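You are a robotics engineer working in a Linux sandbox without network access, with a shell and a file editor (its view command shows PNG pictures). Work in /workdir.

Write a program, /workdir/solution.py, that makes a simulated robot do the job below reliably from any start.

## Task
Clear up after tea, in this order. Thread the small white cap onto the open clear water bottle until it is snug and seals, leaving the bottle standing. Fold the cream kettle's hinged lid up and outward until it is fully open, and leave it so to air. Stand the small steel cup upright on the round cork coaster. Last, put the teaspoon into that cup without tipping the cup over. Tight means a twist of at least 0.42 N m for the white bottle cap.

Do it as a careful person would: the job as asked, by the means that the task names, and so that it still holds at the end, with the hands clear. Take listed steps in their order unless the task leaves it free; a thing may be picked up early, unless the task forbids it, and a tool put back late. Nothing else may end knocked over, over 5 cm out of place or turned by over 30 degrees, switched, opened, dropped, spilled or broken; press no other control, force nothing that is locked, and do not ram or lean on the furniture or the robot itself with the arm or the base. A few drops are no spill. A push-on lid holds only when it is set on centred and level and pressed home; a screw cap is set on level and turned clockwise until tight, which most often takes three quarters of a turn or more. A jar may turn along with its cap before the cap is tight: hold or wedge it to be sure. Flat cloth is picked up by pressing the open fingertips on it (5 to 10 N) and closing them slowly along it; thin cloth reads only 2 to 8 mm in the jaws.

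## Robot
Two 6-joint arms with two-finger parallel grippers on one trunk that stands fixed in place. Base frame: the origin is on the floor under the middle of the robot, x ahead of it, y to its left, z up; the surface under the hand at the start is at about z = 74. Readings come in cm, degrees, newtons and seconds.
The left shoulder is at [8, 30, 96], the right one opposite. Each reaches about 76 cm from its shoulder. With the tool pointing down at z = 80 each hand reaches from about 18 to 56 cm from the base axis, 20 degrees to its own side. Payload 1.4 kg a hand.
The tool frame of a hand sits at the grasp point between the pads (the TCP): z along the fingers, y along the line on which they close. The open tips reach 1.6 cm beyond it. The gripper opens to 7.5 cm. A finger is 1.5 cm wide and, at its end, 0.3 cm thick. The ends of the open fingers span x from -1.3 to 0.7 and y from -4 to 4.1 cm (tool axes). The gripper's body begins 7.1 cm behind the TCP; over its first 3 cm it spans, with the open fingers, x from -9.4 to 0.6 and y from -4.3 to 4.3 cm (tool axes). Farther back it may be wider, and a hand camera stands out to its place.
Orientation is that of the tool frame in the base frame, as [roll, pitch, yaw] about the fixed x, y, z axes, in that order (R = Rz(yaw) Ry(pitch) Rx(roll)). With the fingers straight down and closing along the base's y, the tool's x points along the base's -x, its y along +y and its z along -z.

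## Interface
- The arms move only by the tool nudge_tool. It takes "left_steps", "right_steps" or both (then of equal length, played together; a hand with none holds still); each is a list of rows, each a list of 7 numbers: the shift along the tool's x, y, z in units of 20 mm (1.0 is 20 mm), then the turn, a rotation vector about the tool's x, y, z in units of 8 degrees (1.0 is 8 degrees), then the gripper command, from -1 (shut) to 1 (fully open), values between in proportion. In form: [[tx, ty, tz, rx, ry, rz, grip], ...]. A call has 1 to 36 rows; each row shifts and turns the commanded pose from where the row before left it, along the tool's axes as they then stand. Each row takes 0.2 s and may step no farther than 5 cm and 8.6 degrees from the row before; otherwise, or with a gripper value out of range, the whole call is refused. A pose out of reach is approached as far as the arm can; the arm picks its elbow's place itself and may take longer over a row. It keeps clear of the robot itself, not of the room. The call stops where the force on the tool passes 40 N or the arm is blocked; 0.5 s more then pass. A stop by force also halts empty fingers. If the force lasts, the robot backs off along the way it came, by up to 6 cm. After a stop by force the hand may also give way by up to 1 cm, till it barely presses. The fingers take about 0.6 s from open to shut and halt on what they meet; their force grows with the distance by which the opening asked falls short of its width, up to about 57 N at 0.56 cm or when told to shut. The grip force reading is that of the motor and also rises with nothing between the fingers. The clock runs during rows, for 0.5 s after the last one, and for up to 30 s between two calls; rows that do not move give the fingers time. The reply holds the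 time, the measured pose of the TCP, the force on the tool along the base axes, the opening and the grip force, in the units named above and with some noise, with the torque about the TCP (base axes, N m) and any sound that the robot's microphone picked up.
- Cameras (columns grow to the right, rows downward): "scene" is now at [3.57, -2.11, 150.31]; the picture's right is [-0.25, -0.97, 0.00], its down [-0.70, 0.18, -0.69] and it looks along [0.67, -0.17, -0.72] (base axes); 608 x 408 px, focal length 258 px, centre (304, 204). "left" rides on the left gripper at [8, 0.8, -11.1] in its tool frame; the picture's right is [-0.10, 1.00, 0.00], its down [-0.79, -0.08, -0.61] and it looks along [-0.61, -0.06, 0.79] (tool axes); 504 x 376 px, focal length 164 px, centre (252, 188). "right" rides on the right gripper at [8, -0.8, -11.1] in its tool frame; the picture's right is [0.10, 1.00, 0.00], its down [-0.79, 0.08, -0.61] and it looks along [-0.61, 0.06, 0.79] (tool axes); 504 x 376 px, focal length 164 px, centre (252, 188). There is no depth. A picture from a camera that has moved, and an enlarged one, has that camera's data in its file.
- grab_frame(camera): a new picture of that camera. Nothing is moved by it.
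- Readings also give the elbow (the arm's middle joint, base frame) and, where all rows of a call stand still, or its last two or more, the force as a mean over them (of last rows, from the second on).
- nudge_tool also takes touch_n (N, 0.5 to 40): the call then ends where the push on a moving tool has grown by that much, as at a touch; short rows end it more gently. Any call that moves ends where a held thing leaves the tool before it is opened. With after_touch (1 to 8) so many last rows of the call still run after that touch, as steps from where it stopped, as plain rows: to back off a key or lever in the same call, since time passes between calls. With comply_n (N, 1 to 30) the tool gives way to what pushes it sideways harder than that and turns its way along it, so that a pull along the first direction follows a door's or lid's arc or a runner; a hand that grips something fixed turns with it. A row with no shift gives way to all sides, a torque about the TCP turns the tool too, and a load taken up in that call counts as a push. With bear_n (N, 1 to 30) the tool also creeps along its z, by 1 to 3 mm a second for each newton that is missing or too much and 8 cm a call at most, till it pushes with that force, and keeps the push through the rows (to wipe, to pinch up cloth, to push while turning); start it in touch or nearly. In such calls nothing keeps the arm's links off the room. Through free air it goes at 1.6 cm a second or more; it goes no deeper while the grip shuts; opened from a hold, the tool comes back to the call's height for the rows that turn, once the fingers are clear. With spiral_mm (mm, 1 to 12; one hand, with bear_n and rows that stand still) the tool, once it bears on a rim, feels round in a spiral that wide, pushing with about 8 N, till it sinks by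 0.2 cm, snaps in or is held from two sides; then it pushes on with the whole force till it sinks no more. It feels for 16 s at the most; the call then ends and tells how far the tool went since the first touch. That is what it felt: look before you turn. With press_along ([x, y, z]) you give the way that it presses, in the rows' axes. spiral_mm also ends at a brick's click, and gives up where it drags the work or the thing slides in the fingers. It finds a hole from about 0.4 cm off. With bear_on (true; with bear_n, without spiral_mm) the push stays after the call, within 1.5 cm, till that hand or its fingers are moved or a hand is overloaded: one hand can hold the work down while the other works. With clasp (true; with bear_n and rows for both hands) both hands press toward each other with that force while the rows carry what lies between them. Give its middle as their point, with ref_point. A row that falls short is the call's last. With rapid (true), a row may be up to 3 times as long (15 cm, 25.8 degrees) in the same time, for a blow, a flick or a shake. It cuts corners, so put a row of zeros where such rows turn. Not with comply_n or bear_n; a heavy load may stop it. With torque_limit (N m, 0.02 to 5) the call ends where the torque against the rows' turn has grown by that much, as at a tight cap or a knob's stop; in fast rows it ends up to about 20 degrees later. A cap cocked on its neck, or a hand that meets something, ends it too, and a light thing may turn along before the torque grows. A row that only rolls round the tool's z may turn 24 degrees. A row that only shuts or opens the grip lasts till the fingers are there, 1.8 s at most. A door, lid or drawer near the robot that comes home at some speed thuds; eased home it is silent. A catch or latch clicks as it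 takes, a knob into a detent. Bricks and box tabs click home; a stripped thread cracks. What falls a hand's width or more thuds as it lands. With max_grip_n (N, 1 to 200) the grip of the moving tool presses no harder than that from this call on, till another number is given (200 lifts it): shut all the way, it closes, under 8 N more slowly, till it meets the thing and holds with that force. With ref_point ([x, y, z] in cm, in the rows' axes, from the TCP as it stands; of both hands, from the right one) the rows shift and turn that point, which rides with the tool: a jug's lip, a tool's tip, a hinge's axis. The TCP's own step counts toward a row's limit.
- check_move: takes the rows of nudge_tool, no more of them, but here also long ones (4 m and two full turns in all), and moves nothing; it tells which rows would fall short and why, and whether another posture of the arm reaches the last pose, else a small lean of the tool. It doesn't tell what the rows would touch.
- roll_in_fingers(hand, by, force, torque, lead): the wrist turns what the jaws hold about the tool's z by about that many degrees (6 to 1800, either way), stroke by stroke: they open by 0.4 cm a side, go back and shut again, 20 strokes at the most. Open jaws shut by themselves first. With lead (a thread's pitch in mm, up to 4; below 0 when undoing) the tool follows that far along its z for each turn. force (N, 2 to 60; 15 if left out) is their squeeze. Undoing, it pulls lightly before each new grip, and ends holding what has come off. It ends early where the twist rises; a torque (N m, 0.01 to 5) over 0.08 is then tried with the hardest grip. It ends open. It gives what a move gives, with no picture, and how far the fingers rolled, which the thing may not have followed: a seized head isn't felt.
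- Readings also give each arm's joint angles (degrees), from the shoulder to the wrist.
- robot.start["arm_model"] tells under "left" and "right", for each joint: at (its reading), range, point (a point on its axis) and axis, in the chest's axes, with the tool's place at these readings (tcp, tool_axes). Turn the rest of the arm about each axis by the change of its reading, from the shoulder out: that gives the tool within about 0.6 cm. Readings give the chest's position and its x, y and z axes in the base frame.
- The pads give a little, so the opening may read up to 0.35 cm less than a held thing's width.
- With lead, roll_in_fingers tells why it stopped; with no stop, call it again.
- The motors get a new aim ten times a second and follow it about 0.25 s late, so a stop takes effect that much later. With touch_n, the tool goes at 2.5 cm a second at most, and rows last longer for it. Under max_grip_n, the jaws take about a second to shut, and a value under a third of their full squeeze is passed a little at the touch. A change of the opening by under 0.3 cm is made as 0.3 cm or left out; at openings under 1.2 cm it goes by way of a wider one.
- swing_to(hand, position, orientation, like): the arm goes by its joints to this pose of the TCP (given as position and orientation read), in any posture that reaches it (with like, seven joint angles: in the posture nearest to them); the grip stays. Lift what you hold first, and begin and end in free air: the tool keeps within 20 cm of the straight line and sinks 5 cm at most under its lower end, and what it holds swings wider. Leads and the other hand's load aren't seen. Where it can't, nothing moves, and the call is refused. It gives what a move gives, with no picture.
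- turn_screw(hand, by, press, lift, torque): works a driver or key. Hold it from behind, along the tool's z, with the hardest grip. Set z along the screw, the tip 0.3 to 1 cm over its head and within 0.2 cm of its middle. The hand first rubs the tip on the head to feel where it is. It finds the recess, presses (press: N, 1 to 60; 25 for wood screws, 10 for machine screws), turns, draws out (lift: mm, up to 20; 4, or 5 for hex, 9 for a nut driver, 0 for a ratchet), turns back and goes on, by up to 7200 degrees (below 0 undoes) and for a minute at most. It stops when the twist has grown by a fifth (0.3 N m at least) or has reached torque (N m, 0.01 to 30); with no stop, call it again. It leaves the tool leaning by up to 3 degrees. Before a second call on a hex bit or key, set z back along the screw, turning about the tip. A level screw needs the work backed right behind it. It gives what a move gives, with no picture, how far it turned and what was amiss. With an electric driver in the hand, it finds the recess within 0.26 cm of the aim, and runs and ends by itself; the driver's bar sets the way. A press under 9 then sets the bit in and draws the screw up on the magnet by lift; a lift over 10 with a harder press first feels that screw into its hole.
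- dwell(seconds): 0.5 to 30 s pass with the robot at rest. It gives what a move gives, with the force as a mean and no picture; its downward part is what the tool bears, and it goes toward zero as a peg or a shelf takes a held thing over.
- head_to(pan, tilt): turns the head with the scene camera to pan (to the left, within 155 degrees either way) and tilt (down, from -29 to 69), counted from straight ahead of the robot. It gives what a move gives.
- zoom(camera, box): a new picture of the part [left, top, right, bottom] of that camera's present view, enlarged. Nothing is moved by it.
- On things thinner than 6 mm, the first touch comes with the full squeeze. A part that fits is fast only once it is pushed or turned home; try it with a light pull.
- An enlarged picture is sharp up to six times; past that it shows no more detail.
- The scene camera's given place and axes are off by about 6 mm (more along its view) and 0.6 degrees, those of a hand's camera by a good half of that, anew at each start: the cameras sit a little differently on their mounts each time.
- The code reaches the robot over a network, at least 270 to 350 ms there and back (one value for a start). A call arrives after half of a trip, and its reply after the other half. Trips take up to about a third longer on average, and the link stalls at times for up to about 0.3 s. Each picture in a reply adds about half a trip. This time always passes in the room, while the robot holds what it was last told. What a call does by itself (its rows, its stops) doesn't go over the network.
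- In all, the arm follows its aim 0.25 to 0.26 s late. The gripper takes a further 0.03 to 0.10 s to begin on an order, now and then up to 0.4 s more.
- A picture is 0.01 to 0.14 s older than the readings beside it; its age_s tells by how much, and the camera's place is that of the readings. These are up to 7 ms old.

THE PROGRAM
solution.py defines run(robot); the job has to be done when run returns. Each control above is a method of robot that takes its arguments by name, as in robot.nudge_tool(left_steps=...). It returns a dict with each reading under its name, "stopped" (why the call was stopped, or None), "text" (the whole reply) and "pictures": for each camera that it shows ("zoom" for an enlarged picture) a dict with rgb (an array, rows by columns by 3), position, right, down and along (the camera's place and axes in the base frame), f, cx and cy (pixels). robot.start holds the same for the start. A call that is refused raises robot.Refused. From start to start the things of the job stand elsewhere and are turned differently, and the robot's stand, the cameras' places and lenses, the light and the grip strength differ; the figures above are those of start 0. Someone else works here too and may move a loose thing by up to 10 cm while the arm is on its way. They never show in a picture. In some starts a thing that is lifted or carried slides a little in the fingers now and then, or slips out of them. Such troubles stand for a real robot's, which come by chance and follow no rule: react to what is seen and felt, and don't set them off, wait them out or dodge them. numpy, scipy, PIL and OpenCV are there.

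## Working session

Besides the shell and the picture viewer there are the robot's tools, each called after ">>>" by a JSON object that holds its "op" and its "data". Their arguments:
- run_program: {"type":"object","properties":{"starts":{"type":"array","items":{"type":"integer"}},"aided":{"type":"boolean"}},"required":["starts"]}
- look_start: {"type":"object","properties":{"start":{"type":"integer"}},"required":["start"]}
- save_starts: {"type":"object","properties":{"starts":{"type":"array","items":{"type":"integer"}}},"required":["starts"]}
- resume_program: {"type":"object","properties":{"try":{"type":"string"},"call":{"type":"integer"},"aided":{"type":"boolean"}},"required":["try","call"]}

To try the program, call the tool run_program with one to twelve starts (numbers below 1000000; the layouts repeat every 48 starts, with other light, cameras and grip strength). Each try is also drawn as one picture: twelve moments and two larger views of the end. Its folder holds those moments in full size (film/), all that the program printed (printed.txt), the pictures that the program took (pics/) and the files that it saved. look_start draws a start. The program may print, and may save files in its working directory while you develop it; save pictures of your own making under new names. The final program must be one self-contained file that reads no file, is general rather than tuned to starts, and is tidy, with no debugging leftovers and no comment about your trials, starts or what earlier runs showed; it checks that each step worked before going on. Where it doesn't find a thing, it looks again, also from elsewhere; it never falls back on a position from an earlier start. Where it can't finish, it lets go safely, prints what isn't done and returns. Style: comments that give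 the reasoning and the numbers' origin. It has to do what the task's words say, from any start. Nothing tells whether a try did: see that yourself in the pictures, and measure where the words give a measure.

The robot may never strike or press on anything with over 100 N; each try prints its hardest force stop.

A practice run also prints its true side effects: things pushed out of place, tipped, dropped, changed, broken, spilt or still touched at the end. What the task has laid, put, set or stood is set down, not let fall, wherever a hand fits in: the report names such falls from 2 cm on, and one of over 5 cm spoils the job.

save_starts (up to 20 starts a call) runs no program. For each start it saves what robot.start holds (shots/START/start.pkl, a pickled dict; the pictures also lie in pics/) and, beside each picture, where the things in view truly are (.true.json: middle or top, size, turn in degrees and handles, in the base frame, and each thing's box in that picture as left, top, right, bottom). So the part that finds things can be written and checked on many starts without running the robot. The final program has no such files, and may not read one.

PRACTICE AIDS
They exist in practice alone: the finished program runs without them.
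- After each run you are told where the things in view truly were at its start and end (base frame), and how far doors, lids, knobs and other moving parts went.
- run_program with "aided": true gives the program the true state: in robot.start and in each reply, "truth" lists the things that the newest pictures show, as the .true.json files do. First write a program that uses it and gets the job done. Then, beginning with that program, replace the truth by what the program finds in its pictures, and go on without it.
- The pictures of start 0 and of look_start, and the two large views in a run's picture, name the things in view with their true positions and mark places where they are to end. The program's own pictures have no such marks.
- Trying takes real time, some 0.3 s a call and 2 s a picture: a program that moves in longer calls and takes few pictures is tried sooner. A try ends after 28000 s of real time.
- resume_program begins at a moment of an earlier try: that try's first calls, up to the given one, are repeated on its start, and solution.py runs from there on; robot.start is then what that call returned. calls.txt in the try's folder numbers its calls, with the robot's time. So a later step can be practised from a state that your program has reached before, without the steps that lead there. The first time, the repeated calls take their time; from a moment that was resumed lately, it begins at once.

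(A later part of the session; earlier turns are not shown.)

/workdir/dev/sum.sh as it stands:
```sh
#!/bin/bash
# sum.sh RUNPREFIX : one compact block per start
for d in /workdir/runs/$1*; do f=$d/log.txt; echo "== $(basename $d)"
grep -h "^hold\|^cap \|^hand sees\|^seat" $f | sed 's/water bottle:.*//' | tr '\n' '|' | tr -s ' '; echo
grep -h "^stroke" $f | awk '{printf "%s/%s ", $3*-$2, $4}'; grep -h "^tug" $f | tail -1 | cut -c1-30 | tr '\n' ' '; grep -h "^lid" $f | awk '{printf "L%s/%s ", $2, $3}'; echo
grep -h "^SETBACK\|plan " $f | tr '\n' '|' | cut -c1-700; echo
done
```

```bash
cd /workdir && dev/sum.sh 051; grep -v "^  #" runs/051_start162/log.txt | head -60
```

```text
== 051_start145
hold 22.0 79.0 10.0 1.6 -1.08 cap [ 60. 0. 85. -40.]|hand sees bottle [-0.11 -0.32 0.34] [-0.15 -0.12 -0. ] 0.85 1.0 |seat 60 [ 0.07 0.14 -0.95]|hold the kettle down right 55.0 82.0 0.89|
124.45/0.1 123.65/0.13 124.25/0.1 68.96/0.74 4.94/0.78 tug 16.0 4.14 2.21 None L88.0/0.28 L86.0/0.28 L82.0/0.88 L82.0/0.87 L82.0/0.87 L82.0/0.86 
cup plan right -30.0 0.0 -1.0 0.0 2.6|spoon plan right 180.0 0.0 -105.0 3.1|SETBACK the spoon slipped out of the fingers|spoon plan left 180.0 -20.0 -165.0 1.55|

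== 051_start149
hold 30.0 79.0 10.0 1.09 -1.17 cap [ 0. 0. 80. -40.]|hand sees bottle [-0.07 -0.28 0.06] [-0.75 0.45 0. ] 0.79 1.0 |seat 120 [ 0.05 0.19 -1.05]|hold the kettle down left -55.0 82.0 0.89|
119.2/0.13 119.1/0.12 119.3/0.12 81.2/0.72 4.6/0.78 tug 22.0 3.49 2.25 None L64.0/0.15 L64.0/0.15 L82.0/0.91 L82.0/0.91 L82.0/0.91 
cup plan right 0.0 0.0 -1.0 0.0 2.85|spoon plan left 180.0 0.0 105.0 2.06|

== 051_start153
hold -2.0 79.0 10.0 1.37 -0.84 cap [ 60. 0. 60. -65.]|hand sees bottle [-0.19 -0.17 0.5 ] [ 0.3 -0.67 -0. ] 0.57 1.0 |seat 480 [ 0.27 -0.06 -0.1 ]|seat 480 [ 0.23 -0.02 -0.08]|seat 240 [-0.07 0.19 -1.02]|hold the kettle down left -55.0 82.0 0.89|
123.57/0.11 124.37/0.11 123.97/0.11 75.47/0.81 4.07/0.81 tug 20.0 4.16 2.19 None L62.0/0.2 L62.0/0.2 L82.0/0.9 L82.0/0.9 L82.0/0.9 
cup plan right 0.0 0.0 1.0 15.0 2.85|spoon plan left 180.0 0.0 90.0 2.83|

== 051_start157
hold 78.0 91.0 12.7 1.49 -0.79 cap [ 0. 25. 35. -85.]|hand sees bottle [-0.31 0.27 0.21] [-0.45 0.14 0. ] 0.84 0.81 |seat 120 [ 0.17 -0.08 -0.89]|hold the kettle down left -50.0 86.0 0.71|
119.8/0.1 118.99/0.08 120.14/0.08 86.63/0.79 5.73/0.84 tug 22.0 3.02 2.18 None L64.0/0.35 L64.0/0.34 L82.0/0.93 L82.0/0.92 L82.0/0.93 L82.0/0.92 
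cup plan right -15.0 25.0 -1.0 0.0 2.91|spoon plan right 180.0 0.0 -120.0 2.19|SETBACK the spoon isn't where it was|spoon plan right 180.0 0.0 -120.0 2.19|

== 051_start162
hold 102.0 91.0 12.7 1.31 0.37 cap [-80. 45. 30. -90.]|hand sees bottle [0.28 0.03 0.2 ] [-0.57 0.06 -0. ] 0.69 0.66 |seat 180 [-0.7 -0.08 -0.88]|hold the kettle down left -50.0 86.0 0.71|
119.35/0.07 119.81/0.09 120.02/0.1 84.8/0.73 6.09/0.76 tug 14.0 2.18 2.25 None L62.0/0.29 L62.0/0.3 L80.0/0.86 L80.0/0.87 L80.0/0.87 
cup plan right -60.0 0.0 -1.0 0.0 2.85|spoon plan right 180.0 0.0 150.0 3.1|

== 051_start173
hold 54.0 79.0 10.0 1.2 -1.13 cap [ 0. 0. 100. -15.]|hand sees bottle [-0.33 -0.12 0.07] [ 0.29 -0.26 -0. ] 0.77 1.0 |seat 60 [-0.06 0.2 -1.05]|hold the kettle down right 55.0 82.0 0.89|
114.73/0.1 114.63/0.08 114.44/0.07 98.14/0.73 4.75/0.78 tug 18.0 3.48 2.23 None L80.0/0.19 L80.0/0.19 L82.0/0.92 L82.0/0.92 L82.0/0.92 
cup plan right 75.0 0.0 1.0 30.0 2.85|spoon plan right 180.0 0.0 -75.0 1.95|

found kettle scene [72.56 -9.32 74.  ] 0.92 1.0 
found bottle scene [54.45 11.74 74.  ] 0.92 1.0 
found coaster scene [ 54.43 -13.36  74.  ] 0.93 1.0 
found cup scene [ 57.42 -29.56  74.  ] 0.81 1.0 
found spoon scene [37.73 -5.28 74.  ] 0.98 1.0 
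found cap scene [62.24 16.76 74.  ] 1.0 0.37 
spot kettle scene [72.57 -9.32 74.  ] 0.92 1.0 
spot bottle scene [54.44 11.74 74.  ] 0.92 1.0 
spot coaster scene [ 54.42 -13.36  74.  ] 0.91 1.0 
spot cup scene [ 57.42 -29.56  74.  ] 0.81 1.0 
spot spoon scene [37.73 -5.29 74.  ] 0.98 1.0 
spot cap scene [62.24 16.76 74.  ] 1.0 0.37 
STEP screw the cap onto the bottle
hold 102.0 91.0 12.7 1.31 0.37 cap [-80.  45.  30. -90.]
again bottle scene [54.44 11.74 74.  ] [54.44 11.74 74.  ] 0.92 1.0 
hand sees bottle [0.28 0.03 0.2 ] [-0.57  0.06 -0.  ] 0.69 0.66 
held bottle [54.44 11.74 74.  ] [54.55 11.81 91.9 ] 0.9 0.77 
again cap left [62.24 16.76 74.  ] [62.29 16.78 74.  ] 1.0 1.0 
again cap left [62.29 16.78 74.  ] [62.24 16.82 74.  ] 1.0 1.0 
in hand cap 4.15 [np.float64(0.89), np.float64(0.89)] 0.7 [-0.11 -0.08  0.03  0.    0.   -0.  ] [62.17 16.79 76.6 ] 
in hand cap 4.15 [np.float64(0.8), np.float64(0.69)] 0.7 [ 0.   -0.06  0.02  0.   -0.    0.  ] [54.56 11.82 93.88] 
  ring 60 [-0.01 -0.08 -0.02]
  ring 120 [-0.21 -0.05  0.02]
  ring 180 [-1.05 -0.37 -1.  ]
seat 180 [-0.7  -0.08 -0.88]
stroke -1.0 119.35 0.07 [-0.23 -0.1  -0.35] 4.21 
stroke -1.0 119.81 0.09 [-0.26 -0.04 -0.64] 4.19 
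stroke -1.0 120.02 0.1 [ 0.19 -0.22 -0.48] 4.2 
stroke -1.0 84.8 0.73 [ 0.24  0.41 -0.39] 4.2 
stroke -1.0 6.09 0.76 [0.36 0.22 0.11] 4.21 
spot kettle scene [72.57 -9.32 74.  ] 0.91 1.0 
spot bottle scene [55.17 10.12 74.  ] 1.0 1.0 
spot coaster scene [ 54.42 -13.36  74.  ] 0.92 1.0 
spot cup scene [ 57.42 -29.56  74.  ] 0.81 1.0 
spot spoon scene [37.72 -5.29 74.  ] 0.98 1.0 
lid 62.0 0.29 
STEP open the kettle's lid
spot kettle scene [72.56 -9.32 74.  ] 0.93 1.0 
lid 62.0 0.3 
take the knob right 25.0 74.0 2.87
hold the kettle down left -50.0 86.0 0.71
prop the lid left -35.0 90.0 2.2
push the lid up right 25.0 82.0 1.4
again kettle scene [72.56 -9.32 74.  ] [72.57 -9.35 74.  ] 0.95 0.73 
tug 6.0 0.14 2.25 None
tug 8.0 0.15 2.25 None
tug 10.0 0.14 2.25 None
tug 12.0 0.16 2.25 None
tug 14.0 2.18 2.25 None
spot kettle scene [72.66 -9.33 74.  ] 0.88 1.0 
spot bottle scene [55.17 10.12 74.  ] 1.0 1.0 
spot coaster scene [ 54.42 -13.36  74.  ] 0.92 1.0 
spot cup scene [ 57.42 -29.56  74.  ] 0.81 1.0 
spot spoon scene [37.73 -5.29 74.  ] 0.98 1.0 
lid 80.0 0.86 
STEP stand the cup on the coaster
cup plan right -60.0 0.0 -1.0 0.0 2.85
again cup right [ 57.42 -29.56  74.  ] [ 57.43 -29.6   74.  ] 0.92 0.84 
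again cup right [ 57.43 -29.6   74.  ] [ 57.44 -29.6   74.  ] 0.91 0.8 
in hand cup 0.62 [np.float64(1.0), np.float64(1.0)] 0.52 [-0.02 -0.05  0.34  0.    2.55  0.  ] [ 57.25 -29.73  76.03] 
```

```bash
cd /workdir && awk '/^held bottle/,/^spot kettle/' runs/051_start162/log.txt | cut -c1-170 | head -120
```

```text
held bottle [54.44 11.74 74.  ] [54.55 11.81 91.9 ] 0.9 0.77 
  #71 111.3 l n=1 [27.52 39.11 97.19] F [-1.9, -2.0, -1.5] T [-0.02, 0.0, -0.04] g 6.5 0.1  
  #72 117.9 l n=29 [62.8  17.82 82.25] F [-7.3, -0.5, 0.6] T [0.07, 0.03, 0.05] g 6.5 0.0  
  #73 118.9 l n=1 [61.84 17.82 80.65] F [9.3, 0.1, -1.0] T [0.04, 0.02, 0.03] g 6.5 0.0  
  #74 120.0 l n=1 [62.26 17.71 82.45] F [13.0, 0.0, -1.1] T [0.05, 0.08, 0.0] g 6.5 0.0  
again cap left [62.24 16.76 74.  ] [62.29 16.78 74.  ] 1.0 1.0 
  #77 122.2 l n=2 [62.42 17.87 79.26] F [-0.4, -0.1, 2.4] T [-0.02, 0.01, 0.06] g 6.5 0.1  
  #78 123.5 l n=1 [61.95 17.67 78.15] F [0.0, 0.6, 1.1] T [0.06, 0.01, 0.05] g 6.5 0.1  
  #79 124.5 l n=1 [61.91 17.92 78.25] F [-4.8, 0.5, 0.0] T [0.01, 0.01, 0.0] g 6.5 0.0  
  #80 125.5 l n=1 [61.96 17.8  78.05] F [-6.3, -0.2, -0.8] T [-0.05, -0.03, 0.02] g 6.5 0.0  
  #81 126.5 l n=1 [61.95 17.93 78.23] F [-6.0, -0.7, 0.5] T [0.04, 0.01, 0.0] g 6.5 0.0  
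  #82 127.6 l n=1 [62.17 17.75 78.54] F [-14.8, -0.2, -0.5] T [-0.01, -0.01, 0.0] g 6.5 0.1  
again cap left [62.29 16.78 74.  ] [62.24 16.82 74.  ] 1.0 1.0 
  #85 130.5 l n=5 [61.79 17.99 75.59] F [-12.8, 0.3, 2.9] T [-0.03, 0.01, -0.01] g 6.5 0.0  
  #86 131.5 l n=1 [62.06 17.79 75.77] F [-8.2, 0.4, 2.3] T [0.0, -0.01, 0.01] g 6.5 0.1  
  #87 133.1 l n=1 [62.33 17.76 75.95] F [7.3, 0.7, 1.0] T [0.05, 0.1, -0.03] g 4.15 42.9 {'max_grip_n': 45} 
  #88 134.8 l n=4 [62.06 17.79 78.49] F [-1.7, -0.3, -1.3] T [0.01, -0.03, 0.01] g 4.15 42.9  
in hand cap 4.15 [np.float64(0.89), np.float64(0.89)] 0.7 [-0.11 -0.08  0.03  0.    0.   -0.  ] [62.17 16.79 76.6 ] 
  #90 141.3 l n=26 [53.56 11.3  94.93] F [2.4, -1.2, 1.5] T [-0.03, 0.01, -0.07] g 4.15 42.7  
  #91 142.3 l n=1 [53.67 11.43 94.83] F [1.4, -1.7, -0.7] T [-0.05, -0.03, 0.03] g 4.15 42.4  
  #92 143.3 l n=1 [53.62 11.41 95.79] F [-2.4, 2.2, -2.5] T [-0.02, -0.06, -0.01] g 4.15 43.0  
in hand cap 4.15 [np.float64(0.8), np.float64(0.69)] 0.7 [ 0.   -0.06  0.02  0.   -0.    0.  ] [54.56 11.82 93.88] 
  #94 144.9 l n=1 [53.63 11.27 94.51] F [7.4, -5.5, 2.4] T [0.04, 0.07, 0.02] g 4.15 42.5  
  #95 145.9 l n=1 [53.69 11.48 94.3 ] F [1.6, -1.8, 0.6] T [0.04, 0.01, -0.02] g 4.15 42.6  
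  #96 147.4 l n=3 [53.59 11.29 93.77] F [0.3, -1.0, 1.8] T [0.03, 0.04, 0.01] g 4.15 42.5  
  #97 149.0 l n=4 [53.53 11.55 93.79] F [3.9, -4.7, 3.8] T [0.08, 0.06, 0.04] g 4.15 42.7  
  ring 60 [-0.01 -0.08 -0.02]
  #98 150.6 l n=4 [53.3  11.8  93.82] F [3.6, -3.2, 3.6] T [0.05, 0.06, 0.09] g 4.15 42.7  
  ring 120 [-0.21 -0.05  0.02]
  #99 152.2 l n=4 [52.56 11.27 92.85] F [-5.4, 5.7, -0.4] T [-0.2, -0.22, -0.95] g 4.16 43.4  
  ring 180 [-1.05 -0.37 -1.  ]
  #100 153.9 l n=4 [52.87 11.61 92.95] F [1.2, -3.0, 3.3] T [-0.02, 0.35, -0.06] g 4.16 42.7  
seat 180 [-0.7  -0.08 -0.88]
  #101 154.9 l n=1 [52.83 11.61 92.95] F [4.5, -4.1, 3.0] T [-0.07, 0.11, -0.15] g 4.16 43.4  
  #102 156.1 l n=1 [52.83 11.68 92.91] F [1.4, -1.5, 1.1] T [-0.03, 0.03, -0.03] g 5.55 0.1  
  #103 157.6 l n=3 [53.64 11.49 92.76] F [-8.8, 6.9, -1.4] T [-0.08, -0.09, 0.04] g 5.55 0.0  
  #104 158.7 l n=1 [53.61 11.33 92.69] F [-3.3, 2.8, -0.8] T [-0.04, 0.01, -0.04] g 5.55 0.1  
  #105 160.1 l n=1 [53.58 11.43 92.64] F [-0.9, -0.5, 1.6] T [-0.06, 0.09, -0.05] g 4.21 44.9 {'max_grip_n': 45} 
  #106 161.7 l n=4 [53.52 11.75 92.58] F [2.9, -2.3, 4.3] T [-0.03, 0.15, 0.04] g 4.21 44.2  
  #107 163.1 l n=3 [53.48 11.83 92.6 ] F [3.9, -3.5, 4.6] T [-0.19, 0.15, 0.12] g 4.21 44.8  
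  #108 164.6 l n=3 [53.44 11.89 92.6 ] F [3.9, -2.5, 3.2] T [-0.13, 0.27, 0.12] g 4.21 44.4  
  #109 166.0 l n=3 [53.44 11.99 92.6 ] F [3.5, -1.2, 4.7] T [-0.18, 0.21, 0.08] g 4.21 44.7  
  #110 167.4 l n=3 [53.43 12.09 92.58] F [4.4, -1.7, 3.8] T [-0.17, 0.28, 0.08] g 4.21 44.5  
  #111 168.8 l n=3 [53.49 12.15 92.57] F [2.8, -1.5, 3.7] T [-0.18, 0.28, 0.09] g 4.21 44.7  
  #112 170.2 l n=3 [53.5  12.25 92.44] F [-6.0, 1.8, 2.0] T [-0.29, 0.06, 0.08] g 4.21 44.2  
  #113 171.7 l n=3 [53.54 12.39 92.43] F [-5.5, 0.6, 1.5] T [-0.22, -0.02, 0.08] g 4.21 44.9  
  #114 173.1 l n=3 [53.6  12.44 92.37] F [-4.6, 1.6, 2.4] T [-0.14, 0.15, 0.14] g 4.21 44.3  
  #115 174.5 l n=3 [53.72 12.52 92.35] F [-3.8, -0.7, 2.6] T [-0.18, 0.06, 0.0] g 4.21 44.1  
  #116 176.1 l n=4 [53.8  12.52 92.31] F [0.9, 0.2, 3.6] T [-0.26, 0.14, 0.12] g 4.21 44.2  
  #117 177.6 l n=3 [53.88 12.62 92.25] F [-9.5, -0.1, 0.3] T [-0.01, 0.0, 0.1] g 4.21 44.6  
  #118 179.0 l n=3 [53.97 12.59 92.21] F [-7.0, -0.3, 1.0] T [-0.13, 0.11, 0.06] g 4.21 44.6  
  #119 180.4 l n=3 [54.1  12.65 92.16] F [-6.4, 0.1, 1.2] T [0.01, 0.17, 0.06] g 4.21 44.7  
  #120 181.4 l n=1 [54.3  12.69 92.23] F [-0.3, -1.5, 2.2] T [-0.01, 0.28, 0.07] g 4.21 44.4  
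stroke -1.0 119.35 0.07 [-0.23 -0.1  -0.35] 4.21 
  #121 182.4 l n=1 [54.3  12.65 92.3 ] F [-8.7, -0.5, -0.8] T [0.03, 0.01, 0.04] g 4.21 44.5  
  #122 183.6 l n=1 [54.33 12.69 92.3 ] F [-3.1, -0.9, 1.1] T [-0.07, 0.05, 0.0] g 5.61 0.0  
  #123 188.5 l n=20 [53.67 11.31 92.38] F [-7.0, 5.0, -2.1] T [-0.06, 0.02, -0.07] g 5.61 0.1  
  #124 189.5 l n=1 [53.86 11.47 92.74] F [-2.6, 1.5, -1.5] T [0.02, -0.04, -0.01] g 5.61 0.0  
  #125 190.5 l n=1 [53.86 11.29 92.75] F [5.9, -4.6, 2.5] T [-0.03, 0.09, -0.02] g 5.61 0.1  
  #126 191.5 l n=1 [53.75 11.35 92.41] F [2.8, -2.5, 1.2] T [0.01, 0.08, -0.04] g 5.6 0.0  
  #127 192.9 l n=1 [53.68 11.49 92.34] F [-2.3, 2.1, 0.4] T [-0.08, -0.09, -0.01] g 4.18 45.2 {'max_grip_n': 45} 
  #128 194.6 l n=4 [53.67 11.79 92.27] F [4.8, -4.1, 3.2] T [-0.04, 0.02, 0.11] g 4.18 45.5  
  #129 196.0 l n=3 [53.63 11.83 92.3 ] F [3.7, -2.0, 3.6] T [-0.14, 0.11, 0.08] g 4.19 45.4  
  #130 197.4 l n=3 [53.55 11.9  92.3 ] F [4.8, -3.6, 3.2] T [-0.11, 0.16, 0.11] g 4.19 45.8  
  #131 198.8 l n=3 [53.56 12.01 92.29] F [3.8, -2.6, 3.4] T [-0.1, 0.1, 0.1] g 4.19 45.6  
  #132 200.2 l n=3 [53.58 12.13 92.27] F [5.1, -1.8, 2.7] T [-0.06, 0.16, 0.08] g 4.19 45.5  
  #133 201.7 l n=3 [53.6  12.19 92.25] F [2.9, -1.1, 3.3] T [-0.16, 0.03, 0.1] g 4.19 45.2  
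  #134 203.1 l n=3 [53.56 12.29 92.16] F [-5.7, 2.1, 0.0] T [-0.24, -0.15, 0.06] g 4.19 45.3  
  #135 204.5 l n=3 [53.51 12.54 92.12] F [-5.5, 0.5, 1.4] T [-0.35, -0.13, 0.07] g 4.19 45.0  
  #136 205.9 l n=3 [53.54 12.58 92.08] F [-4.3, -0.1, 0.4] T [-0.11, 0.07, 0.05] g 4.19 45.5  
  #137 207.3 l n=3 [53.59 12.59 92.06] F [-6.3, 0.2, 0.1] T [-0.24, -0.16, 0.05] g 4.19 45.8  
  #138 208.8 l n=3 [53.7  12.65 91.97] F [-7.8, 0.8, -0.4] T [-0.2, 0.0, 0.09] g 4.19 45.0  
  #139 210.2 l n=3 [53.78 12.68 91.94] F [-6.0, -0.4, 0.6] T [-0.13, -0.01, 0.08] g 4.19 45.1  
  #140 211.6 l n=3 [53.9  12.75 91.89] F [-10.7, -0.7, 0.3] T [0.02, -0.06, 0.14] g 4.19 46.2  
  #141 213.0 l n=3 [54.08 12.76 91.9 ] F [-3.4, -2.0, -1.5] T [-0.1, 0.01, 0.07] g 4.19 46.3  
  #142 214.1 l n=1 [54.28 12.76 91.94] F [-9.6, -1.5, 0.6] T [0.0, 0.07, 0.09] g 4.19 45.8  
stroke -1.0 119.81 0.09 [-0.26 -0.04 -0.64] 4.19 
  #143 215.1 l n=1 [54.29 12.74 91.95] F [-9.1, -0.6, -0.5] T [0.12, 0.0, 0.07] g 4.19 45.4  
  #144 216.7 l n=1 [54.28 12.69 92.04] F [2.3, 0.1, 0.2] T [-0.01, 0.05, 0.03] g 5.59 0.1  
  #145 221.6 l n=20 [53.55 11.4  92.42] F [-5.7, 4.6, -0.9] T [0.01, 0.05, -0.1] g 5.59 0.1  
  #146 222.6 l n=1 [53.97 11.3  92.7 ] F [3.6, -2.8, 1.2] T [0.11, 0.08, 0.06] g 5.59 0.1  
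  #147 223.6 l n=1 [53.66 11.32 92.53] F [3.3, -1.6, 0.4] T [-0.01, 0.01, -0.02] g 5.59 0.0  
  #148 225.0 l n=1 [53.63 11.37 92.5 ] F [0.2, 1.1, 0.4] T [-0.06, -0.08, -0.01] g 4.2 44.8 {'max_grip_n': 45} 
  #149 226.6 l n=4 [53.65 11.62 92.46] F [6.1, -5.3, 4.4] T [0.09, 0.04, 0.12] g 4.2 45.2  
  #150 228.0 l n=3 [53.62 11.71 92.45] F [4.4, -4.1, 3.3] T [0.06, 0.06, 0.08] g 4.2 44.8  
  #151 229.5 l n=3 [53.57 11.8  92.45] F [4.7, -3.7, 4.6] T [0.12, 0.15, 0.12] g 4.2 45.3  
  #152 231.0 l n=3 [53.58 11.88 92.41] F [-2.0, -0.7, 4.0] T [-0.01, 0.15, 0.13] g 4.2 45.1  
  #153 232.4 l n=3 [53.64 11.99 92.43] F [4.3, -3.2, 3.7] T [0.05, 0.11, 0.09] g 4.2 44.3  
  #154 233.8 l n=3 [53.67 12.07 92.42] F [3.1, -1.8, 3.8] T [0.06, 0.15, 0.1] g 4.2 45.4  
  #155 235.2 l n=3 [53.7  12.15 92.3 ] F [-3.9, 0.6, 3.0] T [-0.08, -0.07, 0.1] g 4.2 44.9  
  #156 236.7 l n=3 [53.73 12.3  92.29] F [-5.8, 1.0, 1.2] T [-0.07, -0.16, 0.13] g 4.2 45.5  
  #157 238.1 l n=3 [53.8  12.37 92.25] F [-5.8, 1.4, 1.5] T [-0.07, -0.09, 0.09] g 4.2 45.4  
  #158 239.5 l n=3 [53.91 12.45 92.19] F [-7.0, -0.7, 2.0] T [0.08, -0.11, 0.1] g 4.2 45.1  
  #159 240.9 l n=3 [54.   12.48 92.16] F [-4.7, 0.2, 1.3] T [-0.05, -0.06, 0.11] g 4.2 45.2  
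  #160 242.4 l n=3 [54.1  12.51 92.13] F [-4.6, -0.3, 0.7] T [-0.13, -0.09, 0.06] g 4.2 45.1  
  #161 243.8 l n=3 [54.32 12.53 92.07] F [-4.3, -0.6, 2.3] T [-0.11, -0.13, 0.06] g 4.2 44.4  
  #162 245.2 l n=3 [54.44 12.55 92.01] F [-10.2, -1.2, 0.0] T [-0.15, -0.22, 0.09] g 4.2 44.6  
  #163 246.4 l n=2 [54.74 12.57 92.09] F [-13.7, 0.0, -0.6] T [0.03, -0.08, 0.1] g 4.2 45.0  
stroke -1.0 120.02 0.1 [ 0.19 -0.22 -0.48] 4.2 
  #164 247.6 l n=1 [54.74 12.51 92.19] F [4.7, 0.2, 1.4] T [0.05, -0.04, 0.07] g 4.2 45.1  
  #165 249.2 l n=1 [54.74 12.54 92.15] F [-4.5, -0.8, -0.2] T [-0.04, -0.02, -0.01] g 5.6 0.0  
  #166 254.4 l n=21 [53.69 11.39 92.6 ] F [-6.9, 6.4, -1.7] T [-0.04, 0.0, -0.07] g 5.6 0.0  
  #167 255.4 l n=1 [53.77 11.33 92.4 ] F [-7.0, 5.8, -2.2] T [-0.01, 0.0, -0.07] g 5.6 0.0  
  #168 256.8 l n=1 [53.83 11.23 92.53] F [3.8, -2.1, 1.3] T [-0.02, -0.04, -0.03] g 4.2 45.5 {'max_grip_n': 45} 
  #169 258.4 l n=4 [53.76 11.4  92.44] F [4.6, -2.9, 3.6] T [-0.01, 0.11, 0.09] g 4.2 45.7  
  #170 259.9 l n=3 [53.81 11.52 92.47] F [3.2, -2.8, 3.7] T [-0.08, -0.1, 0.1] g 4.2 45.2  
  #171 261.3 l n=3 [53.83 11.61 92.45] F [3.6, -3.8, 2.2] T [-0.03, -0.14, 0.09] g 4.2 44.9  
  #172 262.7 l n=3 [53.79 11.74 92.4 ] F [-1.0, -0.1, 0.8] T [-0.01, 0.06, 0.1] g 4.2 45.7  
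  #173 264.1 l n=3 [53.8  11.79 92.43] F [3.2, -1.5, 2.5] T [-0.06, -0.02, 0.13] g 4.2 45.8  
  #174 265.6 l n=3 [53.87 11.91 92.43] F [3.3, -2.4, 2.5] T [-0.16, -0.1, 0.04] g 4.2 45.8  
  #175 267.0 l n=3 [53.88 12.   92.32] F [-4.5, 0.7, 2.1] T [-0.21, -0.25, 0.07] g 4.2 45.9  
  #176 268.4 l n=3 [53.86 12.2  92.25] F [-6.0, -0.3, 1.8] T [-0.18, -0.15, 0.26] g 4.2 45.3  
  #177 269.8 l n=3 [53.95 12.33 92.24] F [-5.2, 1.0, 1.3] T [-0.15, -0.04, 0.38] g 4.2 45.4  
  #178 271.1 l n=2 [54.11 12.41 92.22] F [-5.1, -1.0, 1.3] T [-0.23, -0.11, 0.48] g 4.2 45.4  
  #179 272.3 l n=2 [54.32 12.54 92.19] F [-6.8, 0.1, 1.3] T [-0.1, -0.05, 0.69] g 4.2 45.9  
  #180 273.3 l n=1 [54.13 13.04 92.27] F [-8.1, 0.1, -0.6] T [-0.22, -0.22, 0.7] g 4.2 46.1  
  #181 274.3 l n=1 [54.22 13.02 92.19] F [-6.2, -0.1, 2.2] T [-0.05, -0.12, 0.73] g 4.2 45.0  
stroke -1.0 84.8 0.73 [ 0.24  0.41 -0.39] 4.2 
  #182 275.3 l n=1 [54.29 12.91 92.22] F [-2.4, 1.1, 3.3] T [0.25, -0.13, 0.17] g 4.2 45.9  
  #183 276.5 l n=1 [54.24 13.04 91.78] F [-3.7, 0.8, 0.8] T [0.05, 0.02, 0.03] g 5.6 0.0  
```

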